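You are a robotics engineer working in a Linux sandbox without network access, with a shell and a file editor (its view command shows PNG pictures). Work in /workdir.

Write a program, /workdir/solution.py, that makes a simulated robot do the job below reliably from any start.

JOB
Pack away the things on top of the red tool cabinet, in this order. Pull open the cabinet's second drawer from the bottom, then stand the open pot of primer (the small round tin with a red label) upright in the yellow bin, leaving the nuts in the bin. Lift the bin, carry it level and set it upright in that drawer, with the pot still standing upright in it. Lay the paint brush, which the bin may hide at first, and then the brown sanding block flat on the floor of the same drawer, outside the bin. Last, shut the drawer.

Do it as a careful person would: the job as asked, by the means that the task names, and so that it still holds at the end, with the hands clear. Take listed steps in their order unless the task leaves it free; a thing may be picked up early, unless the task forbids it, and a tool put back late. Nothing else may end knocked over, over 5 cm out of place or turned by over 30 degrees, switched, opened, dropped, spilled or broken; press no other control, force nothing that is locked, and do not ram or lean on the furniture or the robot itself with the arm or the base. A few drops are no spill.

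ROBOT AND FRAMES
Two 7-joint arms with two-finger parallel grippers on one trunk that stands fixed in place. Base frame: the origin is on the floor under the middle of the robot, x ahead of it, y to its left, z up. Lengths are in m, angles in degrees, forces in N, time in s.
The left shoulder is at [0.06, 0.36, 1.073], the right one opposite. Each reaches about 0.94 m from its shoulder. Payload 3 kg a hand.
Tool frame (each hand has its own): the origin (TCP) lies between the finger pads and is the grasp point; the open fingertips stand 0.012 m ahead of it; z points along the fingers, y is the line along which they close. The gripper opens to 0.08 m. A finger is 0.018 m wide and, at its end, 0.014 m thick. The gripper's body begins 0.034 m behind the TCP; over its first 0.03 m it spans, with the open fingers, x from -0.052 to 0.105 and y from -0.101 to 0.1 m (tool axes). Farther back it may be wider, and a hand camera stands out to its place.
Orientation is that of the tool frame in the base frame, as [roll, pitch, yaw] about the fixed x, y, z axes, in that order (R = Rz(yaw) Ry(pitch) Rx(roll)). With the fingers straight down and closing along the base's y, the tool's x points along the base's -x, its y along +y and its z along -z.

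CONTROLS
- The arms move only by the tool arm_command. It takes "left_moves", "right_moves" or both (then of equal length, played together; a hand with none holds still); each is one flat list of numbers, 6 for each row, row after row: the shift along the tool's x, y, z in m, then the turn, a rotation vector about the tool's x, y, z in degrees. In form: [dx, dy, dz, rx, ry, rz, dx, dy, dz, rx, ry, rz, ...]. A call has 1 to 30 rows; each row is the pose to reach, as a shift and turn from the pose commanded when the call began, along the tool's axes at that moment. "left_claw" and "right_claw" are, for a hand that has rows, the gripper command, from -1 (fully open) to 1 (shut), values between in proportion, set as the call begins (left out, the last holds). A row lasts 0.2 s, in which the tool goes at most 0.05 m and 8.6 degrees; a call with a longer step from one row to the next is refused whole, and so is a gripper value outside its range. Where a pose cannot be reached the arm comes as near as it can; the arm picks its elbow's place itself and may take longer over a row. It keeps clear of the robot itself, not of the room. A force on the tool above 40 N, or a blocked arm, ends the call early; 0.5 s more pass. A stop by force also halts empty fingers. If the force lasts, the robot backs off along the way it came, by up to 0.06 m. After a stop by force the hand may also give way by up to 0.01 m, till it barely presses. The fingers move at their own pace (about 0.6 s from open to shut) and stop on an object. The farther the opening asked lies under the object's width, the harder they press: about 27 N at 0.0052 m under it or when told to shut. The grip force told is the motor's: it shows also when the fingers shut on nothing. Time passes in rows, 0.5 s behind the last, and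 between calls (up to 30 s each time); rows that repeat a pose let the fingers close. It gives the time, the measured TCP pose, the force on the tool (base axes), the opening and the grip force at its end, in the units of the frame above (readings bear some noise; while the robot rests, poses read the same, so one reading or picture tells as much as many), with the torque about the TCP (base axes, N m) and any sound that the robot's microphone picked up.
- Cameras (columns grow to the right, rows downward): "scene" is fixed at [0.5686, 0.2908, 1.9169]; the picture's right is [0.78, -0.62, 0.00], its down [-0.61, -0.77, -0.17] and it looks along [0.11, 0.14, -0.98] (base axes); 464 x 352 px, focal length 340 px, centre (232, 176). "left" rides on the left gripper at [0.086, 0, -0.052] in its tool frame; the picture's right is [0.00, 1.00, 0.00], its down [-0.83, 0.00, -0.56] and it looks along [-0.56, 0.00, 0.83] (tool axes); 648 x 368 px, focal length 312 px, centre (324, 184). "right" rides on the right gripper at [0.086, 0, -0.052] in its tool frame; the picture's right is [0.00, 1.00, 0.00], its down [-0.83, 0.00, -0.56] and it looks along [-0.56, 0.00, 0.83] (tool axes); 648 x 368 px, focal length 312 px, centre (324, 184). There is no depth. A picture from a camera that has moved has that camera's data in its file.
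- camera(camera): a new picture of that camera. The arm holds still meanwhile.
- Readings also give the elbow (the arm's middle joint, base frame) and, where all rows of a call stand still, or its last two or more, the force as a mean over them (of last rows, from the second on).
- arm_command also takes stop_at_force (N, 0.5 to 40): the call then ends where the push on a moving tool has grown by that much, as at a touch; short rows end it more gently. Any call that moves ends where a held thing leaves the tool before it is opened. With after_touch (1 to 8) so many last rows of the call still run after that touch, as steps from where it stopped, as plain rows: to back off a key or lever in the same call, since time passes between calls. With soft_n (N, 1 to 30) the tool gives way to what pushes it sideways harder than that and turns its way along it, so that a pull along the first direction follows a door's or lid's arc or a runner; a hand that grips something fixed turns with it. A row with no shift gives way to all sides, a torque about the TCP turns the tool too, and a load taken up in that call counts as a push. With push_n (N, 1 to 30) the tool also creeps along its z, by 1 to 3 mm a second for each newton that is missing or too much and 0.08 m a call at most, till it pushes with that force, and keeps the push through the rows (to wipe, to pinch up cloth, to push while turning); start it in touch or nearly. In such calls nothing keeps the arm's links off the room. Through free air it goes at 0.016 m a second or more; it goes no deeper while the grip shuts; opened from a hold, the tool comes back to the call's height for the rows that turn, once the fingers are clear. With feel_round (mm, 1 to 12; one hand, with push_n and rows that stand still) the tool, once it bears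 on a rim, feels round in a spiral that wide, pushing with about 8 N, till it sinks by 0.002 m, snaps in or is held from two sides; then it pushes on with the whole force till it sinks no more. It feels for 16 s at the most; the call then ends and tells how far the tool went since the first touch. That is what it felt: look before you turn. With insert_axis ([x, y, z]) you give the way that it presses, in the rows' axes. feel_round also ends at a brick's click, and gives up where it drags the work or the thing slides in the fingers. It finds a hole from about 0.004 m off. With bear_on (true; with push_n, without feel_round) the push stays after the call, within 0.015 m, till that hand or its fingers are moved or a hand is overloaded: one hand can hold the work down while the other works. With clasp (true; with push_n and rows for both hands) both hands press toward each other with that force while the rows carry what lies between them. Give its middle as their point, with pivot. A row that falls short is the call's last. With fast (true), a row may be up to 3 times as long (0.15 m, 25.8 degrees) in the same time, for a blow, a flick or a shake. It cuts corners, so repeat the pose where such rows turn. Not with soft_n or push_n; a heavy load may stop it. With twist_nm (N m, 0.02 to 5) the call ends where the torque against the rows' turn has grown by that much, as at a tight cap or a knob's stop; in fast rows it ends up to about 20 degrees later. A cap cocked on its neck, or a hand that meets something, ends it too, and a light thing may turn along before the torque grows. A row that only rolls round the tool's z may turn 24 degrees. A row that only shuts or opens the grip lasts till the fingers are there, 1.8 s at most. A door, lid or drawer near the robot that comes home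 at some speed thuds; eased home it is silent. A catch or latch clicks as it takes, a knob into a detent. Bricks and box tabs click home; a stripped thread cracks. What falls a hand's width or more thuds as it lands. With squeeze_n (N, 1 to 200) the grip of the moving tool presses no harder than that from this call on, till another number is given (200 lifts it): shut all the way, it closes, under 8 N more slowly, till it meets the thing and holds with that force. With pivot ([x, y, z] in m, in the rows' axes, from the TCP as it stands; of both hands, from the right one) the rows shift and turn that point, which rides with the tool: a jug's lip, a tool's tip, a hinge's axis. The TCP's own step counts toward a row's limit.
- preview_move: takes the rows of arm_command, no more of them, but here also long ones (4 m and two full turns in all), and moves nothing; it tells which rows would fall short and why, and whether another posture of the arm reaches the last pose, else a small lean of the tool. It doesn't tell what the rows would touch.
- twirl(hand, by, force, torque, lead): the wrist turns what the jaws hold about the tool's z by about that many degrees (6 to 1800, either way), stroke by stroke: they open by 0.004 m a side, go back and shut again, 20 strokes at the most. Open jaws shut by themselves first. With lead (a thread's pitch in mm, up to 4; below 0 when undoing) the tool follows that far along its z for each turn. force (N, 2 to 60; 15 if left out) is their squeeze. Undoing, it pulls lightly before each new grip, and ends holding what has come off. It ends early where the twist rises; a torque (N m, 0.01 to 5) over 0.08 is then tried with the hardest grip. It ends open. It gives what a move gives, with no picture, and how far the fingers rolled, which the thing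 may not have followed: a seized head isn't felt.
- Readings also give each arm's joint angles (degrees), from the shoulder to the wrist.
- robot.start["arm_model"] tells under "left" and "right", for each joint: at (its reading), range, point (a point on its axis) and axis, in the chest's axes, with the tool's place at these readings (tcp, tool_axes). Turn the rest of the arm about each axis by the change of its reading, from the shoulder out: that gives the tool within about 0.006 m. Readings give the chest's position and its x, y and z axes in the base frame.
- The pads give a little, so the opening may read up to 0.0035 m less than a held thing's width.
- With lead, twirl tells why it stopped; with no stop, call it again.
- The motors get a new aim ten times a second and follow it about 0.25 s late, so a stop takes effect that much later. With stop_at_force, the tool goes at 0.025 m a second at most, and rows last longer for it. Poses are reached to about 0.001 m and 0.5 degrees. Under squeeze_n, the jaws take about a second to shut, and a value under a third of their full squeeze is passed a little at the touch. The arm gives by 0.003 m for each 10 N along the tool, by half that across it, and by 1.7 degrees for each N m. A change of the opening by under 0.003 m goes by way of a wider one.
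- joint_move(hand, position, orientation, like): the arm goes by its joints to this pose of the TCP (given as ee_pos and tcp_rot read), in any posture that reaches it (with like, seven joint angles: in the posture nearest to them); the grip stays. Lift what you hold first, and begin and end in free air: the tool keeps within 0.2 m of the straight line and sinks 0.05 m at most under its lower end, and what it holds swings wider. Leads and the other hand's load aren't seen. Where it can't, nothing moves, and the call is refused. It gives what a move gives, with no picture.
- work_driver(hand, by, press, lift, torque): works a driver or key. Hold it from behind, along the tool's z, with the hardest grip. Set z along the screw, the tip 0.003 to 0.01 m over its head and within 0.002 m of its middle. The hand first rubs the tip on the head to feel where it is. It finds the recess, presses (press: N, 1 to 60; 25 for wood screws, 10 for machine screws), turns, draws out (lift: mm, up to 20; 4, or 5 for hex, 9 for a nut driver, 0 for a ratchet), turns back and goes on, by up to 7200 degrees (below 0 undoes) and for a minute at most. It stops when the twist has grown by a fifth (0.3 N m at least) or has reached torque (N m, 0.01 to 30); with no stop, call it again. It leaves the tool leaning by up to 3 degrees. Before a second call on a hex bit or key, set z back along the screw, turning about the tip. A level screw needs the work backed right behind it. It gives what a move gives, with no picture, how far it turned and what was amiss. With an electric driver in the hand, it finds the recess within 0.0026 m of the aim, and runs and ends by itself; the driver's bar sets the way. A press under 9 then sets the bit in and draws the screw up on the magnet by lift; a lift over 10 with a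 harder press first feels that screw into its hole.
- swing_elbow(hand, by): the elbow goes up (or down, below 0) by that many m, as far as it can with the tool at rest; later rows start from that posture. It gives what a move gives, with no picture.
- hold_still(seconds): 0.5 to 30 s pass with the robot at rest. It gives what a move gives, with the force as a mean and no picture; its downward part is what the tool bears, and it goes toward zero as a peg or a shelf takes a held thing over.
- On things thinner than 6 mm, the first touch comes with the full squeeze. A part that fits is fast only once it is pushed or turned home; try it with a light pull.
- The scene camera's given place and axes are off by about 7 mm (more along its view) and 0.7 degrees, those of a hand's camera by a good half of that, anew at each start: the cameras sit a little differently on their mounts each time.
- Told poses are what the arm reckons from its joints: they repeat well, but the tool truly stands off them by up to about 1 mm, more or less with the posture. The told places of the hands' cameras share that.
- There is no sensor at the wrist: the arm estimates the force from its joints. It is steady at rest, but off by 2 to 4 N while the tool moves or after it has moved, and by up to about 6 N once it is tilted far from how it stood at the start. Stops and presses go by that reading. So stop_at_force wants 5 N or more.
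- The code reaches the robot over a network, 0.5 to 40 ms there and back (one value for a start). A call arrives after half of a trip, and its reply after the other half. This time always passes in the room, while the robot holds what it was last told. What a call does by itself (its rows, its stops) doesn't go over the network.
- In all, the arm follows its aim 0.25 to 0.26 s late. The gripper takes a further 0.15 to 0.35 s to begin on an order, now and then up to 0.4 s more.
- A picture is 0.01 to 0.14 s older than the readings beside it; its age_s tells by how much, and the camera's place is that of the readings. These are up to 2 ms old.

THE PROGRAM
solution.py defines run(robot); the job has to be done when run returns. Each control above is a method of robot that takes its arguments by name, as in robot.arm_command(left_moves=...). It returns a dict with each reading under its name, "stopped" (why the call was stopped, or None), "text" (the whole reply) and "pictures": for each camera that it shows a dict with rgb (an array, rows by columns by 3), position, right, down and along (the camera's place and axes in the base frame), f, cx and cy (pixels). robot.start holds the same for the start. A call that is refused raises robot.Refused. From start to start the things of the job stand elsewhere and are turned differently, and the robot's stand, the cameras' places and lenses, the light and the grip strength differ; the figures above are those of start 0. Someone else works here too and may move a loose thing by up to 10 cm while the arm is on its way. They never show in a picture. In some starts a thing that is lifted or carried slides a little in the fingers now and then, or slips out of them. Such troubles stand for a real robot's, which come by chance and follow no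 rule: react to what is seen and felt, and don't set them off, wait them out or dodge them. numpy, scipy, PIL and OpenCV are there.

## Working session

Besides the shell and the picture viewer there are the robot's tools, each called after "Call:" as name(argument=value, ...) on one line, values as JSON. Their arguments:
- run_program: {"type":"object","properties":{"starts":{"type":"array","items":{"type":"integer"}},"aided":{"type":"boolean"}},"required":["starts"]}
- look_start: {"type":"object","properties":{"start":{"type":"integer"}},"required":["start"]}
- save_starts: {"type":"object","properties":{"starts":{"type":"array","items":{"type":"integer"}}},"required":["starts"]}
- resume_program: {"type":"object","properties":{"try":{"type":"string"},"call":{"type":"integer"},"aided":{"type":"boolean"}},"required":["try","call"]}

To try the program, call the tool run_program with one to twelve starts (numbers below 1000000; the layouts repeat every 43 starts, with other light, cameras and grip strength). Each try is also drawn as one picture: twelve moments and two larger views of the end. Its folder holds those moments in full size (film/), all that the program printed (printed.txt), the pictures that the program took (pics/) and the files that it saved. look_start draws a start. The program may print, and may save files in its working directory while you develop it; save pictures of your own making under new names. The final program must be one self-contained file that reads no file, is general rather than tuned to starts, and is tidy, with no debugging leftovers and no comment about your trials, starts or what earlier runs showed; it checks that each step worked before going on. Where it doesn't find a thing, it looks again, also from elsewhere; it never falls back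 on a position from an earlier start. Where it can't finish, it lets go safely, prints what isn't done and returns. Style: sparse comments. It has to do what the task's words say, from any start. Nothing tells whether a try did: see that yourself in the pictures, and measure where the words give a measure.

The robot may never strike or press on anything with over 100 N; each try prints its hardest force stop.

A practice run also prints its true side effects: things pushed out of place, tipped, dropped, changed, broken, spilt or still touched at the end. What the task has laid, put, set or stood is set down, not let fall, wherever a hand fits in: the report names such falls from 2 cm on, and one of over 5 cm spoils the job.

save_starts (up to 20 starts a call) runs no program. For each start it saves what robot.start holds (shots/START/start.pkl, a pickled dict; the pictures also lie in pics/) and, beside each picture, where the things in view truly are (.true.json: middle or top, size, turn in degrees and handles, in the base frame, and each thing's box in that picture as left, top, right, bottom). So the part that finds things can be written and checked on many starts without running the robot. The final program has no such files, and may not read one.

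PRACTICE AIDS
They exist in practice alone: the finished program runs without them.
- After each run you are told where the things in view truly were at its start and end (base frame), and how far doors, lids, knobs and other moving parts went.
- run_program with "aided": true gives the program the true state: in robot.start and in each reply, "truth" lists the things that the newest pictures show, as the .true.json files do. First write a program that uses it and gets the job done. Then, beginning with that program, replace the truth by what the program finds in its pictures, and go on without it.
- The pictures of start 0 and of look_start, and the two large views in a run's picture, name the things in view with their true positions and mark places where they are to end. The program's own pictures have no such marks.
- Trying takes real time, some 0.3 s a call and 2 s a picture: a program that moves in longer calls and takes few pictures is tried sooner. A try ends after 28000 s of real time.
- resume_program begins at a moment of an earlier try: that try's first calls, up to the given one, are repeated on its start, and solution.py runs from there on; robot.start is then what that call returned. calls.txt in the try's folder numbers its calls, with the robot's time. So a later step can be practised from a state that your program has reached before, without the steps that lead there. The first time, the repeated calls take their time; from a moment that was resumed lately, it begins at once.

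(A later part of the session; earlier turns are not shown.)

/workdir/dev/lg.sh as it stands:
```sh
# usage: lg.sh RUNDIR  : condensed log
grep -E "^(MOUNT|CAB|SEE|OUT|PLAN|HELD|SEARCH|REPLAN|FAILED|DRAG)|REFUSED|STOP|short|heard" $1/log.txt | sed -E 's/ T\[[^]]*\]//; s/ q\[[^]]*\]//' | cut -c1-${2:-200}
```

Call:
run_program(starts=[6,14,23,36], aided=true)

```text
start 6: the program ran to its end; ended at 237 s after 143 calls; force stops 0; side effects: none; picture: runs/027_start6/film.png
truly, at the start (base frame, m): fifth tool cabinet drawer middle [0.765, 0.1, 0.433], slid to 0.0 (shut 0.0, open 0.375); primer pot middle [0.723, -0.165, 0.997], turned -138.0 degrees; nut bin top [0.76, 0.1, 0.964], turned -180.0 degrees; nut bin middle [0.76, 0.1, 1.022], turned -180.0 degrees; paint brush middle [0.948, 0.314, 0.968], turned -94.0 degrees; sanding block middle [0.834, 0.352, 0.975], turned 67.0 degrees; nut middle [0.726, 0.067, 0.968], turned 54.0 degrees; nut middle [0.753, 0.031, 0.968], turned 16.0 degrees; nut middle [0.766, 0.064, 0.968], turned 42.0 degrees; nut middle [0.757, 0.108, 0.968], turned 42.0 degrees; nut middle [0.806, 0.022, 0.968], turned 41.0 degrees; nut middle [0.792, 0.072, 0.968], turned 26.0 degrees; nut middle [0.799, 0.12, 0.968], turned 14.0 degrees; nut middle [0.807, 0.149, 0.968], turned 51.0 degrees
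truly, at the end (base frame, m): fifth tool cabinet drawer middle [0.399, 0.1, 0.433], slid to 0.3658 (shut 0.0, open 0.375); primer pot middle [0.454, -0.093, 0.415], turned 84.0 degrees; nut bin top [0.449, -0.091, 0.37], turned 90.0 degrees; nut bin middle [0.449, -0.091, 0.429], turned 90.0 degrees; fifth tool cabinet drawer inside top [0.495, 0.1, 0.366], turned -90.0 degrees; paint brush middle [0.948, 0.314, 0.968], turned -94.0 degrees; sanding block middle [0.834, 0.352, 0.975], turned 67.0 degrees
truly, parts that move: fifth tool cabinet drawer slides from 0 (shut) to 375 (open) mm: 0 at the start, 0 to 365.9 on the way, 365.8 at the end; top tool cabinet drawer slides from 0 (shut) to 375 (open) mm: 0 at the start, 0 to 0 on the way, 0 at the end; second tool cabinet drawer slides from 0 (shut) to 375 (open) mm: 0 at the start, 0 to 0 on the way, 0 at the end; third tool cabinet drawer slides from 0 (shut) to 375 (open) mm: 0 at the start, 0 to 0 on the way, 0 at the end; fourth tool cabinet drawer slides from 0 (shut) to 375 (open) mm: 0 at the start, 0 to 0 on the way, 0 at the end; bottom tool cabinet drawer slides from 0 (shut) to 375 (open) mm: 0 at the start, 0 to 0 on the way, 0 at the end
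Stopped: no arm can make the stroke. Not done: lay the brush in the drawer, lay the sanding block in the drawer, shut the drawer.

start 14: the program ran to its end; ended at 622 s after 365 calls; force stops 1, the hardest at 40 N; side effects: none; picture: runs/027_start14/film.png
truly, at the start (base frame, m): fifth tool cabinet drawer middle [0.682, 0.258, 0.433], slid to 0.0 (shut 0.0, open 0.375); primer pot middle [0.962, 0.162, 0.997], turned 105.0 degrees; nut bin top [0.679, 0.255, 0.964], turned -135.0 degrees; nut bin middle [0.679, 0.255, 1.022], turned -135.0 degrees; paint brush middle [0.835, 0.474, 0.968], turned -43.0 degrees; sanding block middle [0.642, 0.591, 0.975], turned -100.0 degrees; nut middle [0.643, 0.291, 0.968], turned 46.0 degrees; nut middle [0.678, 0.322, 0.968], turned 96.0 degrees; nut middle [0.605, 0.268, 0.968], turned 75.0 degrees; nut middle [0.693, 0.296, 0.968], turned 59.0 degrees; nut middle [0.671, 0.258, 0.968], turned 87.0 degrees; nut middle [0.64, 0.231, 0.968], turned 93.0 degrees; nut middle [0.699, 0.175, 0.968], turned 86.0 degrees; nut middle [0.721, 0.257, 0.968], turned 71.0 degrees; nut middle [0.678, 0.207, 0.968], turned 99.0 degrees; nut middle [0.709, 0.233, 0.968], turned 87.0 degrees
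truly, at the end (base frame, m): fifth tool cabinet drawer middle [0.682, 0.258, 0.433], slid to -0.0 (shut 0.0, open 0.375); sanding block middle [0.697, 0.316, 0.381], turned -45.0 degrees
truly, parts that move: fifth tool cabinet drawer slides from 0 (shut) to 375 (open) mm: 0 at the start, 0 to 367.7 on the way, -0 at the end; top tool cabinet drawer slides from 0 (shut) to 375 (open) mm: 0 at the start, 0 to 0 on the way, 0 at the end; second tool cabinet drawer slides from 0 (shut) to 375 (open) mm: 0 at the start, 0 to 0 on the way, 0 at the end; third tool cabinet drawer slides from 0 (shut) to 375 (open) mm: 0 at the start, 0 to 0 on the way, 0 at the end; fourth tool cabinet drawer slides from 0 (shut) to 375 (open) mm: 0 at the start, 0 to 0 on the way, 0 at the end; bottom tool cabinet drawer slides from 0 (shut) to 375 (open) mm: 0 at the start, 0 to 0 on the way, 0 at the end; press die slides from 0 (shut) to 7 (open) mm: -0 at the start, -0 to -0 on the way, -0 at the end
All things are packed away and the drawer is shut.

start 23: the program ran to its end; ended at 598 s after 357 calls; force stops 0; side effects: paint brush was let fall 2 cm into its place; picture: runs/027_start23/film.png
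truly, at the start (base frame, m): fifth tool cabinet drawer middle [0.715, -0.25, 0.433], slid to 0.0 (shut 0.0, open 0.375); primer pot middle [0.918, -0.506, 0.997], turned -28.0 degrees; nut bin top [0.721, -0.306, 0.964], turned -5.0 degrees; nut bin middle [0.721, -0.306, 1.022], turned -5.0 degrees; paint brush middle [0.945, -0.116, 0.968], turned 78.0 degrees; sanding block middle [0.709, 0.015, 0.975], turned -2.0 degrees; top tool cabinet drawer middle [0.721, -0.25, 0.872], slid to 0.0 (shut 0.0, open 0.375)
truly, at the end (base frame, m): fifth tool cabinet drawer middle [0.349, -0.25, 0.433], slid to 0.3656 (shut 0.0, open 0.375); primer pot middle [0.395, -0.439, 0.415], turned 111.0 degrees; nut bin top [0.393, -0.445, 0.37], turned 90.0 degrees; nut bin middle [0.393, -0.445, 0.429], turned 90.0 degrees; fifth tool cabinet drawer inside top [0.445, -0.25, 0.366], turned -90.0 degrees; paint brush middle [0.803, -0.214, 0.968], turned 75.0 degrees; sanding block middle [0.709, 0.015, 0.975], turned -2.0 degrees
truly, parts that move: fifth tool cabinet drawer slides from 0 (shut) to 375 (open) mm: 0 at the start, 0 to 365.7 on the way, 365.6 at the end; top tool cabinet drawer slides from 0 (shut) to 375 (open) mm: 0 at the start, 0 to 0 on the way, 0 at the end; second tool cabinet drawer slides from 0 (shut) to 375 (open) mm: 0 at the start, 0 to 0 on the way, 0 at the end; third tool cabinet drawer slides from 0 (shut) to 375 (open) mm: 0 at the start, 0 to 0 on the way, 0 at the end; fourth tool cabinet drawer slides from 0 (shut) to 375 (open) mm: 0 at the start, 0 to 0 on the way, 0 at the end; bottom tool cabinet drawer slides from 0 (shut) to 375 (open) mm: 0 at the start, 0 to 0 on the way, 0 at the end; right steel cupboard door turns from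 0 (shut) to 105 (open) degrees: 0 at the start, 0 to 0 on the way, 0 at the end
Stopped: the brush did not get into the drawer. Not done: lay the brush in the drawer, lay the sanding block in the drawer, shut the drawer.

start 36: the program ran to its end; ended at 581 s after 338 calls; force stops 0; side effects: none; picture: runs/027_start36/film.png
truly, at the start (base frame, m): fifth tool cabinet drawer middle [0.715, 0.25, 0.433], slid to 0.0 (shut 0.0, open 0.375); primer pot middle [0.676, 0.001, 0.997], turned -18.0 degrees; nut bin top [0.71, 0.25, 0.964], turned -180.0 degrees; nut bin middle [0.71, 0.25, 1.022], turned -180.0 degrees; paint brush middle [0.926, 0.192, 0.968], turned 128.0 degrees; sanding block middle [0.828, 0.47, 0.975], turned 160.0 degrees; nut middle [0.703, 0.181, 0.968], turned 16.0 degrees; nut middle [0.707, 0.258, 0.968], turned 42.0 degrees; nut middle [0.71, 0.301, 0.968], turned 1.0 degrees
truly, at the end (base frame, m): fifth tool cabinet drawer middle [0.715, 0.25, 0.433], slid to -0.0 (shut 0.0, open 0.375); paint brush middle [0.766, 0.422, 0.374], turned 1.0 degrees; sanding block middle [0.767, 0.301, 0.381], turned -180.0 degrees; press ram middle [0.57, -0.47, 1.146], slid to 0.0 (shut 0.0, open 0.045); press die middle [0.57, -0.47, 1.018], slid to -0.0 (shut 0.0, open 0.007)
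truly, parts that move: fifth tool cabinet drawer slides from 0 (shut) to 375 (open) mm: 0 at the start, 0 to 367.3 on the way, -0 at the end; top tool cabinet drawer slides from 0 (shut) to 375 (open) mm: 0 at the start, 0 to 0 on the way, 0 at the end; second tool cabinet drawer slides from 0 (shut) to 375 (open) mm: 0 at the start, 0 to 0 on the way, 0 at the end; right steel cupboard door turns from 0 (shut) to 105 (open) degrees: 0 at the start, 0 to 0 on the way, 0 at the end; third tool cabinet drawer slides from 0 (shut) to 375 (open) mm: 0 at the start, 0 to 0 on the way, 0 at the end; fourth tool cabinet drawer slides from 0 (shut) to 375 (open) mm: 0 at the start, 0 to 0 on the way, 0 at the end; bottom tool cabinet drawer slides from 0 (shut) to 375 (open) mm: 0 at the start, 0 to 0 on the way, 0 at the end; press ram slides from 0 (shut) to 45 (open) mm: 0 at the start, 0 to 0 on the way, 0 at the end
All things are packed away and the drawer is shut.
```

```bash
cd /workdir; bash dev/lg.sh runs/027_start23 | sed -n '/DRAG/,$p' | grep -v -E "^SEE .* s .*" | cut -c1-170; echo; grep -E "passed its limit|WRONG|LOST|SEARCH|FAILED|REPLAN|REFUSED|left the tool|CAB measure" runs/027_start{6,14,36}/log.txt | cut -c10-250; grep -v "^[0-9]:\|^1[0-9]:" /tmp/fake_all.txt | grep -v ": ok" | cut -c1-150; wc -l /tmp/fake_all.txt
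```

```text
DRAG brush
SEE #150 r brush+ n0.95/0.91 3mm -0d
DRAG brush
SEE #168 r brush+ n0.96/0.94 3mm -1d
DRAG brush
SEE #186 r brush+ n0.96/0.93 3mm -1d
DRAG brush
SEE #204 r brush+ n0.96/0.94 2mm -0d
DRAG brush
SEE #222 r brush+ n0.93/0.91 3mm -1d
DRAG brush
SEE #240 r brush+ n0.96/0.95 3mm -0d
DRAG brush
SEE #257 r brush+ n0.96/0.95 3mm -0d
DRAG brush
SEE #274 r brush+ n0.95/0.95 3mm -0d
DRAG brush
SEE #291 r brush+ n0.97/0.94 3mm 1d
DRAG brush
SEE #308 r brush+ n0.95/0.94 2mm 1d
DRAG brush
SEE #325 r brush+ n0.96/0.95 2mm 1d
  #327 526.7 r arm_c moves=6 stop_at_force=5 p[0.926, -0.189, 0.988] F[-0.5, -1.5, -2.3] w0.0 22.7 STOP row 6: touch
PLAN brush right cost 1.06 grasp [0.035 0.    0.015] tilt -12 place [-0.165  0.17   0.366] 180 (0.04, 0.02, 0.0, 0.0) 48 cpu 98
SEE #343 r brush+ n0.94/0.28 3mm -0d
HELD lifted brush [0.813, -0.211, 0.989] tilt 0 slid [ 2. -0. -0.] w 0.0502 pot tilt 0
  #349 585.9 r arm_c moves=12 p[0.75, -0.162, 1.014] F[-1.3, -0.5, -1.1] w0.0 20.8 STOP row 7: the held thing left the tool
HELD advance brush [0.803, -0.214, 0.968] tilt 0 slid [ 19. -58.  36.] w 0.0 pot tilt 0

start6/log.txt:CAB measure [0.612 0.103] 0.0 [0.57 1.   0.75 1.  ] err [3.6 2.8] 0.01
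start14/log.txt:CAB measure [0.572 0.148] 45.1 [0.1  1.   0.78 1.  ] err [1.2 0.3] 0.10
start14/log.txt:  #264 461.9 l joint dq 0.6 p[0.312, 0.132, 0.595] F[-1.9, 1.8, 0.8] T[-0.11, -0.24, -0.13] w0.0 22.3 q[32, 52, 2, 132, -92, 13, 20] stopped: the held thing left the tool heard: thud
start14/log.txt:  #299 531.1 l arm_c moves=11 p[0.42, 0.067, 0.595] F[0.7, -0.7, -0.9] T[0.01, 0.16, -0.04] w0.0 27.6 q[36, 55, 0, 126, -17, -1, 9] STOP row 1: the held thing left the tool
start14/log.txt:  #353 608.3 r arm_c moves=13 stop_at_force=15 p[0.701, -0.006, 0.541] F[0.9, -0.2, -0.4] T[0.2, -0.16, 0.07] w0.0045 0.0 q[15, 92, 14, 62, 144, 42, 3] STOP row 10: the force on the tool passed its limit at 40 N (the readings
start36/log.txt:CAB measure [0.561 0.252] -0.0 [0.12 1.   0.9  1.  ] err [2.8 1.9] -0.00
start36/log.txt:  #233 414.5 l arm_c moves=12 p[0.671, 0.415, 1.017] F[0.7, 1.1, -0.7] T[-0.1, -0.07, -0.17] w0.0 22.6 q[-76, 60, 89, 106, -52, 73, -50] STOP row 8: the held thing left the tool
21: Stopped: the tool cabinet was not found. Not done: open the drawer, stand the pot in the b calls 8 clock 6 cpu 0 room 0.060 plans 0 drags 0 short 
29: Stopped: the pot did not get into the bin. Not done: stand the pot in the bin, set the bin calls 388 clock 424 cpu 143 room 0.010 plans 12 drags 0
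35: Stopped: no arm can make the stroke. Not done: lay the brush in the drawer, lay the sandin calls 186 clock 227 cpu 27 room 0.007 plans 4 drags 0 s
38: Stopped: the tool cabinet was not found. Not done: open the drawer, stand the pot in the b calls 9 clock 8 cpu 0 room 0.060 plans 0 drags 0 short 
41: Stopped: no arm can make the stroke. Not done: lay the brush in the drawer, lay the sandin calls 152 clock 187 cpu 14 room 0.005 plans 2 drags 1 s
42 /tmp/fake_all.txt
```

```bash
cd /workdir; sed -n '/#149 /,/#160 /p' runs/027_start23/log.txt | grep -v joint | cut -c1-200; sed -n '/#325 /,/#332 /p' runs/027_start23/log.txt | grep -v joint| cut -c1-200;  echo; bash dev/lg.sh runs/027_start14 | sed -n '/PLAN brush/,$p' | cut -c1-190; sed -n '/#349 /,/#356 /p' runs/027_start14/log.txt | cut -c1-220
```

```text
DRAG brush
SEE #150 r brush+ n0.95/0.91 3mm -0d
  #151 241.2 r arm_c moves=3 stop_at_force=8 p[0.934, -0.185, 1.004] F[1.2, -1.6, -3.5] T[-0.02, -0.11, 0.15] w0.0 23.0 q[8, 58, 5, 52, -6, 36, -177] 
  #152 242.9 r arm_c moves=6 stop_at_force=5 p[0.933, -0.186, 0.988] F[0.2, -0.9, 2.4] T[0.24, -0.01, 0.16] w0.0 23.3 q[8, 58, 6, 54, -7, 33, -178] 
  #153 244.1 r arm_c moves=3 p[0.922, -0.189, 1.041] F[-0.2, 0.3, -1.6] T[0.03, -0.25, 0.09] w0.0 23.0 q[7, 51, 6, 58, -7, 36, -177] 
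SEE #160 s pot+ n0.77/0.33/0.18 14mm 0d | bin+ n0.77/0.62 6mm -0d | brush+ n0.99/0.74 3mm -0d | block+ n1.00/0.84 4mm 1d
SEE #325 r brush+ n0.96/0.95 2mm 1d
  #326 524.4 r arm_c moves=3 stop_at_force=8 p[0.926, -0.189, 1.004] F[-0.4, -0.1, -3.5] T[-0.03, -0.11, -0.04] w0.0 23.3 q[16, 54, -8, 58, 10, 33, -185] 
  #327 526.7 r arm_c moves=6 stop_at_force=5 p[0.926, -0.189, 0.988] F[-0.5, -1.5, -2.3] T[0.01, -0.34, 0.03] w0.0 22.7 q[16, 56, -7, 58, 9, 32, -184] STOP row 6: touch
  #328 531.2 r arm_c moves=20 push_n=8 insert_axis=[-0.58  0.    0.82] p[0.805, -0.281, 0.987] F[0.6, 0.8, 5.3] T[0.06, 0.1, 0.1] w0.0 22.8 q[12, 35, -7, 83, 6, 52, -189] 
  #329 532.3 r arm_c moves=3 p[0.802, -0.282, 1.042] F[0.5, -0.7, -3.0] T[0.03, 0.03, 0.01] w0.0 23.0 q[11, 32, -7, 80, 5, 59, -188] 

PLAN brush left cost 1.97 grasp [-0.075  0.     0.013] tilt -0 place [-0.164  0.17   0.366] 0 (0.04, 0.02, -360.0, 0.0) 57 cpu 74
SEE #212 s pot+ n0.97/0.74/0.14 2mm 0d | bin+ n0.84/0.55 4mm 0d | brush+ n0.99/0.68 2mm -0d | block- n0.89/0.01 2mm -1d
SEE #213 l brush+ n0.97/0.67 0mm 1d
HELD lifted brush [0.836, 0.475, 0.968] tilt 0 slid [ 0. -1. 20.] w 0.0 pot tilt 0
SEE #230 s pot+ n0.97/0.74/0.14 2mm 0d | bin+ n0.84/0.55 4mm 0d | brush+ n0.98/0.77 8mm 0d | block+ n1.00/0.90 2mm -1d
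DRAG brush
SEE #237 l brush+ n0.97/0.91 3mm -0d
  #239 392.8 l arm_c moves=5 stop_at_force=5 p[0.863, 0.452, 0.991] F[-1.0, -0.1, 1.2] w0.0 27.7 STOP row 5: touch
SEE #246 s pot+ n0.97/0.74/0.14 2mm 0d | bin+ n0.84/0.55 4mm 0d | brush+ n0.99/0.82 6mm 1d | block+ n0.99/0.89 2mm -1d
PLAN brush left cost 0.94 grasp [0.035 0.    0.015] tilt 12 place [-0.164  0.19   0.366] -150 (0.04, 0.02, 0.0, 0.0) 48 cpu 103
SEE #252 s pot+ n0.97/0.74/0.14 2mm 0d | bin+ n0.84/0.54 4mm 0d | brush- n0.00/0.00 6mm 1d | block- n0.67/0.01 2mm -1d
SEE #253 l brush+ n0.99/0.36 1mm 0d
HELD lifted brush [0.7, 0.39, 0.989] tilt 0 slid [ 1. -0. -0.] w 0.0504 pot tilt 0
  #264 461.9 l joint dq 0.6 p[0.312, 0.132, 0.595] F[-1.9, 1.8, 0.8] w0.0 22.3 stopped: the held thing left the tool heard: thud
HELD advance brush [0.319, 0.172, 0.374] tilt 0 slid [-39.  -4. 211.] w 0.0 pot tilt 0
SEE #273 s pot+ n0.97/0.74/0.14 2mm 0d | bin+ n0.84/0.53 4mm 0d | brush+ n0.99/0.81 8mm 2d | block+ n1.00/0.90 2mm -1d
SEE #274 s pot+ n0.98/0.74/0.14 2mm 0d | bin+ n0.85/0.54 4mm 0d | brush+ n0.99/0.81 8mm 3d | block+ n1.00/0.89 2mm -1d
PLAN sanding block left cost 0.92 grasp [0.    0.    0.015] tilt -0 place [-0.164  0.05   0.366] 90 (0.04, 0.02, 0.0, 0.0) 50 cpu 124
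SEE #280 s pot+ n0.97/0.74/0.14 2mm 0d | bin+ n0.84/0.53 4mm 0d | brush+ n0.99/0.81 8mm 3d | block+ n0.99/0.78 2mm -1d
SEE #281 l block+ n0.99/0.96 0mm -0d
HELD lifted sanding block [0.642, 0.591, 0.996] tilt 0 slid [-0. -0. -0.] w 0.0615 pot tilt 0
HELD advance sanding block [0.42, 0.067, 0.596] tilt 0 slid [ 1.  0. -1.] w 0.0615 pot tilt 0
SEE #297 s pot+ n0.98/0.74/0.13 2mm 0d | bin+ n0.84/0.53 4mm 0d | brush+ n0.96/0.22 8mm 3d
SEE #298 l pot-  2mm 0d | bin-  4mm 0d | brush-  8mm 3d
  #299 531.1 l arm_c moves=11 p[0.42, 0.067, 0.595] F[0.7, -0.7, -0.9] w0.0 27.6 STOP row 1: the held thing left the tool
HELD advance sanding block [0.419, 0.068, 0.381] tilt 0 slid [  1.  -0. 214.] w 0.0 pot tilt 0
SEE #308 s pot+ n0.97/0.74/0.14 2mm 0d | bin+ n0.85/0.55 4mm 0d | brush+ n0.98/0.83 6mm -2d | block+ n0.92/0.82 5mm 1d
PLAN sanding block left cost 0.87 grasp [0.    0.    0.026] tilt -0 place [-0.164  0.03   0.366] 90 (0.04, 0.02, 0.0, 0.0) 12 cpu 130
SEE #317 s pot+ n0.97/0.74/0.14 2mm 0d | bin+ n0.85/0.53 4mm 0d | brush+ n0.97/0.18 6mm -2d | block- n0.71/0.03 5mm 1d
SEE #318 l block+ n0.99/0.94 1mm 0d
HELD lifted sanding block [0.418, 0.068, 0.401] tilt 1 slid [-0.  0. -0.] w 0.0613 pot tilt 0
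HELD advance sanding block [0.435, 0.053, 0.421] tilt 0 slid [-0.  0. -1.] w 0.0613 pot tilt 0
SEE #326 s pot+ n0.97/0.74/0.14 2mm 0d | bin+ n0.84/0.54 4mm 0d | brush- n0.98/0.15 6mm -2d
SEE #327 l pot-  2mm 0d | bin-  4mm 0d | brush-  6mm -2d
HELD advance sanding block [0.433, 0.053, 0.412] tilt 0 slid [-1.  0. -0.] w 0.0613 pot tilt 0
  #330 570.6 l arm_c moves=9 stop_at_force=5.45 p[0.434, 0.053, 0.392] F[0.7, 0.1, 3.7] w0.0613 36.3 STOP row 8: touch
HELD down sanding block [0.434, 0.053, 0.381] tilt 0 slid [-0.  0. -0.] w 0.0613 pot tilt 0
SEE #341 s pot+ n0.97/0.74/0.14 2mm 0d | bin+ n0.84/0.53 4mm 0d | brush+ n0.99/0.81 8mm 2d | block+ n0.93/0.79 0mm 0d
SEE #342 s pot+ n0.97/0.74/0.14 2mm 0d | bin+ n0.84/0.53 4mm 0d | brush+ n0.99/0.81 8mm 2d | block+ n0.93/0.79 0mm 0d
  #353 608.3 r arm_c moves=13 stop_at_force=15 p[0.701, -0.006, 0.541] F[0.9, -0.2, -0.4] w0.0045 0.0 STOP row 10: the force on the tool passed its limit at 40 N (the readings are from after
OUT belief 0.000 seen None true -0.0
  #349 596.5 r joint dq 1.7 p[0.451, -0.284, 0.576] F[2.2, 0.0, 0.8] T[0.28, -0.06, 0.36] w0.0 27.5 q[-4, 59, 2, 131, 136, 57, -13] 
  #350 597.4 r joint dq 0.3 p[0.423, -0.285, 0.549] F[2.2, 0.1, 0.2] T[0.02, -0.05, 0.1] w0.0 27.7 q[-3, 63, 1, 131, 141, 58, -13] 
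  #351 603.9 r arm_c moves=30 p[0.634, -0.074, 0.543] F[-1.6, -3.0, -0.8] T[0.27, -0.26, -0.01] w0.0 27.3 q[8, 80, 13, 88, 146, 50, -4] 
  #352 605.8 r arm_c moves=7 p[0.683, -0.023, 0.542] F[-0.2, -2.2, -0.1] T[0.11, -0.26, 0.02] w0.0 27.7 q[12, 88, 14, 70, 145, 46, 0] 
  #353 608.3 r arm_c moves=13 stop_at_force=15 p[0.701, -0.006, 0.541] F[0.9, -0.2, -0.4] T[0.2, -0.16, 0.07] w0.0045 0.0 q[15, 92, 14, 62, 144, 42, 3] STOP row 10: the force on the tool passed its limit at 40 N (the rea
  #354 609.7 r arm_c moves=4 p[0.683, -0.023, 0.542] F[2.8, 0.7, -0.7] T[0.26, -0.41, 0.14] w0.0 0.1 q[12, 88, 15, 70, 145, 46, 0] 
  #355 611.1 r joint dq 0.4 p[0.72, -0.048, 0.61] F[0.8, 0.9, -1.3] T[0.11, -0.12, -0.24] w0.0 0.0 q[8, 79, 14, 77, 140, 49, 1] 
  #356 612.0 r joint dq 0.6 p[0.745, -0.08, 0.678] F[0.8, -0.8, -0.6] T[0.15, -0.22, 0.15] w0.0 0.0 q[3, 70, 15, 84, 134, 50, 1] 
```

```bash
cd /workdir; ls; ls dev; wc -l dev/*.py; cat dev/mk.sh; cat dev/lg.sh
```

```text
__pycache__
dev
pics
runs
shots
solution.py
start0
aided.py
base0.py
data.py
dbg.py
e1.py
e2.py
e3.py
e4.py
e5.py
expbase.py
f4.py
f5.py
fake.py
g1.py
g2.py
g3.py
g4.py
g5.py
g6.py
g7.py
g8.py
h1.py
h2.py
lg.sh
lib.py
m0.png
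m1.png
m2.png
mk.sh
mont.py
old
ov.py
p0_head.py
p1_kin.py
p2_plan.py
p3_arm.py
p4_things.py
p5_eyes.py
p5_view.py
p6_job.py
p7_run.py
pk.py
reach.py
rect.py
summ.py
t1.py
t2.py
t3.py
t4.py
t5.py
t6.py
t7.py
util.py
v.png
why.py
x1.py
x2.py
    19 dev/aided.py
    47 dev/base0.py
     4 dev/data.py
    60 dev/dbg.py
    13 dev/e1.py
    12 dev/e2.py
    32 dev/e3.py
    20 dev/e4.py
    22 dev/e5.py
    54 dev/expbase.py
     7 dev/f4.py
    22 dev/f5.py
    99 dev/fake.py
    11 dev/g1.py
    20 dev/g2.py
     6 dev/g3.py
     9 dev/g4.py
    30 dev/g5.py
    17 dev/g6.py
     8 dev/g7.py
    24 dev/g8.py
    16 dev/h1.py
     8 dev/h2.py
    13 dev/lib.py
    10 dev/mont.py
    19 dev/ov.py
   106 dev/p0_head.py
   127 dev/p1_kin.py
   188 dev/p2_plan.py
   107 dev/p3_arm.py
   153 dev/p4_things.py
   308 dev/p5_eyes.py
   143 dev/p5_view.py
   337 dev/p6_job.py
   389 dev/p7_run.py
     9 dev/pk.py
    15 dev/reach.py
    18 dev/rect.py
    23 dev/summ.py
    24 dev/t1.py
    18 dev/t2.py
    17 dev/t3.py
    22 dev/t4.py
    16 dev/t5.py
    11 dev/t6.py
    11 dev/t7.py
    31 dev/util.py
     9 dev/why.py
    19 dev/x1.py
    19 dev/x2.py
  2722 total
cd /workdir/dev
P="p0_head.py p1_kin.py p2_plan.py p3_arm.py p4_things.py p5_view.py p5_eyes.py p6_job.py p7_run.py"
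if [ "$1" = final ]; then cat $P | grep -v '  #D$' > ../solution.py; else cat $P dbg.py > ../solution.py; fi
python -m py_compile ../solution.py && wc -l ../solution.py
# usage: lg.sh RUNDIR  : condensed log
grep -E "^(MOUNT|CAB|SEE|OUT|PLAN|HELD|SEARCH|REPLAN|FAILED|DRAG)|REFUSED|STOP|short|heard" $1/log.txt | sed -E 's/ T\[[^]]*\]//; s/ q\[[^]]*\]//' | cut -c1-${2:-200}
```

```bash
cd /workdir/dev; cat p0_head.py p1_kin.py p2_plan.py
```

```text
"""Packs the things on the red tool cabinet into its second drawer from the bottom."""
import itertools
from collections import namedtuple

import cv2
import numpy as np
from scipy.optimize import least_squares
from scipy.spatial.transform import Rotation

UP = np.array([0.0, 0.0, 1.0])
SIDES = ("left", "right")


# ---------------------------------------------------------------- geometry

def unit(v):
    v = np.asarray(v, float)
    return v / np.linalg.norm(v, axis=-1, keepdims=True)


def pose(p=(0, 0, 0), R=None):
    T = np.eye(4)
    T[:3, 3] = p
    if R is not None:
        T[:3, :3] = R
    return T


def shift(x=0.0, y=0.0, z=0.0):
    return pose((x, y, z))


def turn(axis, degrees):
    i, j = {"x": (1, 2), "y": (2, 0), "z": (0, 1)}[axis]
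    c, s = np.cos(np.radians(degrees)), np.sin(np.radians(degrees))
    T = np.eye(4)
    T[i, i], T[i, j], T[j, i], T[j, j] = c, -s, s, c
    return T


def flat(x, y, z, yaw):
    return shift(x, y, z) @ turn("z", yaw)


def inv(T):
    return pose(-T[:3, :3].T @ T[:3, 3], T[:3, :3].T)


def apply(T, points):
    return np.asarray(points, float) @ T[:3, :3].T + T[:3, 3]


def yaw_of(T):
    return np.degrees(np.arctan2(T[1, 0], T[0, 0]))


def wrap(degrees):
    return (degrees + 180.0) % 360.0 - 180.0


def gap(A, B):
    """Distance and angle between two poses."""
    cos = (np.trace(A[:3, :3].T @ B[:3, :3]) - 1) / 2
    return np.linalg.norm(A[:3, 3] - B[:3, 3]), np.degrees(np.arccos(np.clip(cos, -1, 1)))


def between(A, B, step=0.03, angle=6.0):
    """Poses on the straight way from A (left out) to B."""
    d, a = gap(A, B)
    n = int(max(1, np.ceil(d / step), np.ceil(a / angle)))
    w = Rotation.from_matrix(A[:3, :3].T @ B[:3, :3]).as_rotvec()
    return [pose(A[:3, 3] + (B[:3, 3] - A[:3, 3]) * k / n,
                 A[:3, :3] @ Rotation.from_rotvec(w * k / n).as_matrix()) for k in range(1, n + 1)]


def through(poses, step=0.03, angle=6.0):
    return [poses[0]] + [T for A, B in zip(poses, poses[1:]) for T in between(A, B, step, angle)]


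def level_way(keys, step=0.03, angle=7.0):
    """Upright poses through keys (x, y, z, yaw); a turn may exceed half a circle."""
    poses = [flat(*keys[0])]
    for a, b in zip(np.array(keys), np.array(keys[1:])):
        n = int(np.ceil(max(np.linalg.norm(b[:3] - a[:3]) / step, abs(b[3] - a[3]) / angle) - 1e-6))
        poses += [flat(*key) for key in np.linspace(a, b, n + 1)[1:]]
    return poses


def balls(radius, *corners, counts):
    """A grid of balls (x, y, z, r) between two corners."""
    axes = [np.linspace(a, b, n) for a, b, n in zip(*corners, counts)]
    return np.array([(*p, radius) for p in itertools.product(*axes)])


def moved(T, body):
    return np.column_stack([apply(T, body[:, :3]), body[:, 3]])


def pointing(x, y, z, yaw, tilt):
    """Fingers down, closing across `yaw`; a positive tilt raises the hand camera."""
    return flat(x, y, z, yaw) @ turn("y", 180 + tilt)


def camera_pose(picture):
    return pose(picture["position"], np.transpose([picture[k] for k in ("right", "down", "along")]))


# ---------------------------------------------------------------- the arms

LINKS = [(0, 0, 0), (0, 0, -1), (0, .316, 1), (.0825, 0, 1), (-.0825, .384, -1), (0, 0, 1), (.088, 0, 1)]
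SIGN = np.array([1, 1, 1, -1, 1, -1, 1])
ZERO = np.array([0, 0, 0, 0, 0, 180, 45])
TOOL = shift(z=0.207) @ turn("z", 135)
MIRROR = np.diag([1.0, -1.0, 1.0, 1.0])
LINK_BALLS = [
    [(0, -.075, 0, .062), (0, -.03, 0, .064), (0, 0, -.11, .065), (0, 0, -.17, .065)],
    [(0, 0, .03, .064), (0, 0, .075, .062), (0, -.06, .025, .06), (0, -.12, 0, .06), (0, -.175, 0, .06)],
    [(0, 0, -.09, .062), (.03, .02, -.05, .06), (.082, .06, 0, .058), (.082, .025, 0, .058)],
    [(0, 0, .025, .058), (0, 0, .06, .058), (-.082, .1, 0, .06), (-.045, .055, .015, .06)],
    [(0, 0, -.22, .06), (0, .04, -.18, .052), (0, .075, -.135, .036), (0, .085, -.095, .036),
     (0, .09, -.055, .04), (0, .082, 0, .052), (0, .035, 0, .052)],
    [(0, 0, -.005, .054), (.045, .02, 0, .052), (.088, .038, 0, .052), (.088, -.012, 0, .05)],
    [(0, 0, .075, .047), (.035, .035, .082, .028), (.052, .052, .085, .022)]]
HAND_BALLS = np.vstack([
    balls(.022, (0, -.08, -.056), (0, .08, -.056), counts=(1, 9, 1)),
    balls(.032, (0, -.072, -.086), (0, .072, -.086), counts=(1, 5, 1)),
    balls(.013, (-.042, -.009, -.055), (-.042, .009, -.072), counts=(1, 2, 2)),
    [(.094, 0, -.065, .021), (.066, 0, -.075, .012), (.045, 0, -.084, .012)]])
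HAND_EDGES = np.vstack([
    balls(.006, (-.014, -.095, -.04), (.014, .095, -.04), counts=(2, 15, 1)),
    balls(.004, (-.048, -.014, -.048), (-.048, .014, -.048), counts=(1, 4, 1)),
    balls(.005, (.085, -.014, -.053), (.1, .014, -.058), counts=(2, 3, 1))])


def finger_balls(opening):
    y = opening / 2
    return np.array([(0, s * (y + dy), z, r) for s in (-1, 1)
                     for dy, z, r in ((.007, .003, .009), (.009, -.01, .011), (.014, -.026, .013))])


class Kinematics:
    """One arm, for batches of joint angles in degrees. The left arm mirrors the right one."""

    def __init__(self, side, start):
        model = start["arm_model"][side]
        self.flip = MIRROR if side == "left" else np.eye(4)
        self.shoulder = np.add(start["chest position"], model["point"][0])
        self.low, self.high = np.transpose(model["range"])

    def frames(self, q):
        angles = np.radians(np.atleast_2d(q) * SIGN + ZERO)
        c, s = np.cos(angles)[..., None], np.sin(angles)[..., None]
        F = np.zeros((len(angles), 8, 4, 4))
        F[:, :, 3, 3] = 1
        x, y, z = self.flip[:3, :3]
        p = self.shoulder
        for i, (a, d, twist) in enumerate(LINKS):
            if twist:
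                y, z = twist * z, -twist * y
            p = p + a * x + d * z
            x, y = c[:, i] * x + s[:, i] * y, c[:, i] * y - s[:, i] * x
            F[:, i, :3, 0], F[:, i, :3, 1], F[:, i, :3, 2], F[:, i, :3, 3] = x, y, z, p
        F[:, 7] = F[:, 6] @ TOOL @ self.flip
        return F

    def tool(self, q):
        return self.frames(q)[0, 7]

    def postures(self, T, count=48):
        """All postures that reach T, for a spread of angles of the last joint."""
        T = self.flip @ shift(*-self.shoulder) @ T @ self.flip @ inv(TOOL)
        q7 = np.radians(np.linspace(self.low[6] + 3, self.high[6] - 3, count) + ZERO[6])
        q7, branch = np.tile(q7, 2), np.repeat([1, -1], count)
        c, s = np.cos(q7)[:, None], np.sin(q7)[:, None]
        x6, z6 = c * T[:3, 0] - s * T[:3, 1], s * T[:3, 0] + c * T[:3, 1]
        y6 = -T[:3, 2]
        w = .088 * x6 - T[:3, 3]
        upper, fore = np.hypot(.316, .0825), np.hypot(.384, .0825)
        with np.errstate(invalid="ignore", divide="ignore"):
            inner = np.arccos((upper ** 2 + fore ** 2 - (w * w).sum(1)) / (2 * upper * fore))
            q4 = inner - np.pi - np.arctan2(.0825, .316) - np.arctan2(.0825, .384)
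            across = .0825 - .0825 * np.cos(q4) - .316 * np.sin(q4)
            along = .0825 * np.sin(q4) - .316 * np.cos(q4) - .384
            wx, wy = (w * x6).sum(1), w @ y6
            q6 = np.arctan2(wx, wy) + branch * np.arccos(along / np.hypot(wx, wy))
            q6 = (q6 + np.pi / 3) % (2 * np.pi) - np.pi / 3
            c, s = np.cos(q6)[:, None], np.sin(q6)[:, None]
            x5, z5, y5 = c * x6 - s * y6, s * x6 + c * y6, -z6
            q5 = -np.arctan2((w * y5).sum(1) / across, (w * x5).sum(1) / across)
        c, s = np.cos(q5)[:, None], np.sin(q5)[:, None]
        x4, z4 = c * x5 - s * y5, -s * x5 - c * y5
        c, s = np.cos(q4)[:, None], np.sin(q4)[:, None]
        x3, z3, y3 = c * x4 - s * z5, s * x4 + c * z5, -z4
        found = []
        for k in (1, -1):
            q1 = np.arctan2(k * z3[:, 1], k * z3[:, 0])
            q3 = np.arctan2(k * y3[:, 2], -k * x3[:, 2])
            found.append(np.column_stack([q1, k * np.arccos(np.clip(z3[:, 2], -1, 1)), q3, q4, q5, q6, q7]))
        q = (np.degrees(np.vstack(found)) - ZERO) * SIGN
        return q[self.slack(q) > 2]

    def slack(self, q):
        return np.minimum(q - self.low, self.high - q).min(-1)

    def jacobian(self, F):
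        axes = F[:, :7, :3, 2] * (SIGN * self.flip[1, 1])[:, None]
        J = np.concatenate([np.cross(axes, F[:, 7:, :3, 3] - F[:, :7, :3, 3]), 0.3 * axes], 2)
        return J.transpose(0, 2, 1)

    def settle(self, q, T, rounds=4):
        """Newton steps from the postures q to the pose T: the new postures, and which of them arrived."""
        for k in range(rounds + 1):
            F = self.frames(q)
            spin = np.cross(F[:, 7, :3, :3], T[:3, :3], axis=-2).sum(-1) / 2
            error = np.hstack([T[:3, 3] - F[:, 7, :3, 3], 0.3 * spin])
            if k == rounds:
                return q, np.linalg.norm(error, axis=1) < 4e-4
            J = self.jacobian(F)
            Jt = J.transpose(0, 2, 1)
            dq = np.degrees(Jt @ np.linalg.solve(J @ Jt + 2e-5 * np.eye(6), error[..., None]))[..., 0]
            q = q + dq / np.maximum(1, np.abs(dq).max(1, keepdims=True) / 20)

    def self_motion(self, q):
        return np.linalg.svd(self.jacobian(self.frames(q)))[2][:, -1]

    def body(self, q, extra):
        """Centres of the balls of the arm's links and of the balls `extra` that ride with the tool."""
        F = self.frames(q)
        parts = [np.array(b) for b in LINK_BALLS] + [extra]
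        centres = [(F[:, i, :3, :3] @ b[:, :3].T + F[:, i, :3, 3:]) for i, b in enumerate(parts)]
        link = np.concatenate([np.full(len(b), i) for i, b in enumerate(parts)])
        return np.concatenate(centres, 2).transpose(0, 2, 1), np.concatenate([b[:, 3] for b in parts]), link


# ---------------------------------------------------------------- planning round obstacles

def block(T, low, high, radius=0.0):
    """An upright box between two corners of the frame T, its plan grown by a radius."""
    low, high = np.array(low, float), np.array(high, float)
    return (*apply(T, (low + high) / 2), T[0, 0], T[1, 0], *(high - low) / 2, radius)


def distance(points, box):
    x, y, z, c, s, hx, hy, hz, radius = box
    dx, dy = points[..., 0] - x, points[..., 1] - y
    a, b = np.abs(c * dx + s * dy) - hx, np.abs(c * dy - s * dx) - hy
    plan = np.hypot(np.maximum(a, 0), np.maximum(b, 0)) + np.minimum(np.maximum(a, b), 0) - radius
    height = np.abs(points[..., 2] - z) - hz
    return np.hypot(np.maximum(plan, 0), np.maximum(height, 0)) + np.minimum(np.maximum(plan, height), 0)


def clearance(poses, body, boxes):
    """For each pose of a body of balls, its least gap to the boxes, up to 0.05."""
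    poses = np.reshape(poses, (-1, 4, 4))
    centres = body[:, :3] @ poses[:, :3, :3].transpose(0, 2, 1) + poses[:, None, :3, 3]
    middle = centres.mean(1)
    spread = (np.linalg.norm(body[:, :3] - body[:, :3].mean(0), axis=1) + body[:, 3]).max()
    gaps = np.full(len(poses), .05)
    for box in boxes:
        near = distance(middle, box) < spread + gaps
        if near.any():
            gaps[near] = np.minimum(gaps[near], (distance(centres[near], box) - body[:, 3]).min(1))
    return gaps


def strain(spare, ample=0.06):
    return (1 - np.clip(spare / ample, 0, 1)) ** 2


STAND = [block(pose(), (-.25, -.5, .695), (.168, .5, .742)),
         block(pose(), (0, 0, 0), (0, 0, .7), .08),
         block(pose(), (0, 0, 0), (0, 0, .08), .22),
         block(pose(), (-.2, 0, .7), (-.06, 0, 2.0), .055),
         block(pose(), (-.03, .36, .7), (.06, .36, .87), .085),
         block(pose(), (-.03, -.36, .7), (.06, -.36, .87), .085)]


class Space:
    """Where one arm, with the given balls riding on its tool, is free to go."""

    def __init__(self, kin, boxes, other_arm, riding):
        self.kin, self.boxes, self.other_arm, self.riding = kin, boxes, other_arm, riding
        self.rng = np.random.default_rng(0)

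    def room(self, q):
        """Spare distance of each posture; below zero it is not allowed."""
        q = np.atleast_2d(q)
        if not len(q):
            return np.zeros(0)
        centres, radii, link = self.kin.body(q, self.riding)
        radii = radii + np.where(link < 6, .012, np.where(link == 6, .005, 0))
        spare = np.minimum(0.08, (self.kin.slack(q) - 3) / 200)
        spare = np.minimum(spare, np.minimum(q[:, 3] - 31, 162 - q[:, 3]) / 200)
        middle = (centres.max(0) + centres.min(0)) / 2
        spread = np.linalg.norm(centres - middle, axis=2).max(0) + radii + 0.08
        for box, first in [(b, 0) for b in self.boxes] + [(b, 2) for b in STAND]:
            near = (distance(middle, box) < spread) & (link >= first)
            if near.any():
                spare = np.minimum(spare, (distance(centres[:, near], box) - radii[near]).min(1))
        apart = np.linalg.norm(middle[:, None] - self.other_arm[:, :3], axis=2) - self.other_arm[:, 3]
        i, j = np.nonzero(apart < spread[:, None] + .025)
        if len(i):
            d = np.linalg.norm(centres[:, i] - self.other_arm[j, :3], axis=2)
            spare = np.minimum(spare, (d - radii[i] - self.other_arm[j, 3] - .025).min(1))
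        forearm = (link == 4) & (np.cumsum(link == 4) <= 3)
        for a, b, extra in ((link <= 1, link >= 5, 0.0), (forearm, link == 7, -.01)):
            A, B = centres[:, a], centres[:, b]
            d2 = (A * A).sum(2)[:, :, None] + (B * B).sum(2)[:, None] - 2 * A @ B.transpose(0, 2, 1)
            d = np.sqrt(np.maximum(d2, 0)) - radii[a][:, None] - radii[b] - extra
            spare = np.minimum(spare, d.min((1, 2)))
        return spare

    def postures(self, T, count=72):
        q = self.kin.postures(T, count)
        return q[self.room(q) > 0]

    def best_room(self, *poses):
        """The room of the best posture at the tightest of some tool poses."""
        options = [self.kin.postures(T, 30) for T in poses]
        return min(self.room(q).max() for q in options) if all(map(len, options)) else -1.0

    def follow(self, starts, path, free=(), width=16):
        """Beam search for postures along a path of tool poses: the best cost and trail, or None.

        The elbow may be steered at the indices in `free`; elsewhere it moves as little as it can."""
        q = np.atleast_2d(starts)
        cost, trails = np.zeros(len(q)), q[:, None]
        for i, T in enumerate(path[1:], 1):
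            if not len(q):
                break
            drift = self.kin.self_motion(q)
            steps = (0, -7, 7) if i in free else (0,)
            parent = np.tile(np.arange(len(q)), len(steps))
            new, arrived = self.kin.settle(np.vstack([q + s * drift for s in steps]), T)
            change = np.linalg.norm(new - q[parent], axis=1)
            keep = arrived & (change < 32)
            new, parent, change = new[keep], parent[keep], change[keep]
            spare = self.room(new)
            total = cost[parent] + (strain(spare) + 2 * strain(spare, .012) + (change / 25) ** 2) / len(path)
            order = np.argsort(total)
            order = order[spare[order] > 0]
            cell = 9.0
            while True:
                distinct = np.sort(np.unique(np.floor(new[order] / cell), axis=0, return_index=True)[1])
                if len(distinct) <= width or cell > 100:
                    break
                cell *= 1.4
            order = order[distinct][:width]
            q, cost = new[order], total[order]
            trails = np.concatenate([trails[parent[order]], q[:, None]], 1)
        return (cost[0], trails[0]) if len(q) else None

    def retrace(self, trail, path):
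        """The same as follow, by bending the trail of a path that was nearly the same."""
        guide = trail[np.linspace(0, len(trail) - 1, len(path)).round().astype(int)]
        q, arrived = map(np.concatenate, zip(*(self.kin.settle(g[None], T, 6) for g, T in zip(guide, path))))
        spare = self.room(q)
        return (strain(spare).mean(), q) if arrived.all() and spare.min() > -.003 else None

    def line(self, a, b):
        sweep = np.radians(np.abs(b - a)) @ [.8, .8, .55, .55, .28, .28, .16]
        return np.linspace(a, b, int(sweep / 0.025) + 2)

    def route(self, start, goals, effort=500):
        """A free way in joint space to one of the goals, as a list of postures, or None."""
        goals = np.atleast_2d(goals)
        goals = goals[np.argsort(np.linalg.norm(goals - start, axis=1))]
        ends = np.vstack([start, goals])
        allowance = np.minimum(self.room(ends) - .003, .012)

        def free(a, b):
            q = self.line(a, b)
            need = (allowance + np.linalg.norm(q[:, None] - ends, axis=2) / 1500).min(1)
            good = self.room(q) >= np.minimum(need, .012)
            return q, len(q) if good.all() else int(np.argmin(good))

        def joined(a, b):
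            q, n = free(a, b)
            return n == len(q)

        def grow(tree, target):
            nodes, parents = tree
            i = int(np.argmin(np.linalg.norm(np.array(nodes) - target, axis=1)))
            q, n = free(nodes[i], target)
            if n < len(q) and n < 5:
                return False, False
            nodes.append(q[-1] if n == len(q) else q[n - 3])
            parents.append(i)
            return True, n == len(q)

        def trail(tree):
            i, out = len(tree[0]) - 1, []
            while i >= 0:
                out.append(tree[0][i])
                i = tree[1][i]
            return out

        for goal in goals[:3]:
            if joined(start, goal):
                return [start, goal]
        trees = ([start], [-1]), (list(goals), [-1] * len(goals))
        for k in range(effort):
            a, b = trees[k % 2], trees[1 - k % 2]
            centre = a[0][self.rng.integers(len(a[0]))]
            target = np.clip(centre + self.rng.normal(0, 28, 7), self.kin.low + 8, self.kin.high - 8)
            if grow(a, target)[0] and grow(b, a[0][-1])[1]:
                way = trail(trees[0])[::-1] + trail(trees[1])[1:]
                break
        else:
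            return None
        for _ in range(60):
            if len(way) < 3:
                break
            i, j = np.sort(self.rng.choice(len(way) - 1, 2, replace=False))
            a = way[i] + (way[i + 1] - way[i]) * self.rng.choice([0, self.rng.random()])
            b = way[j + 1] + (way[j] - way[j + 1]) * self.rng.choice([0, self.rng.random()])
            if joined(a, b):
                way = way[:i + 1] + [a, b] + way[j + 1:]
                way = way[:1] + [q for p, q in zip(way, way[1:]) if np.abs(p - q).max() > 1e-6]
        return way
```

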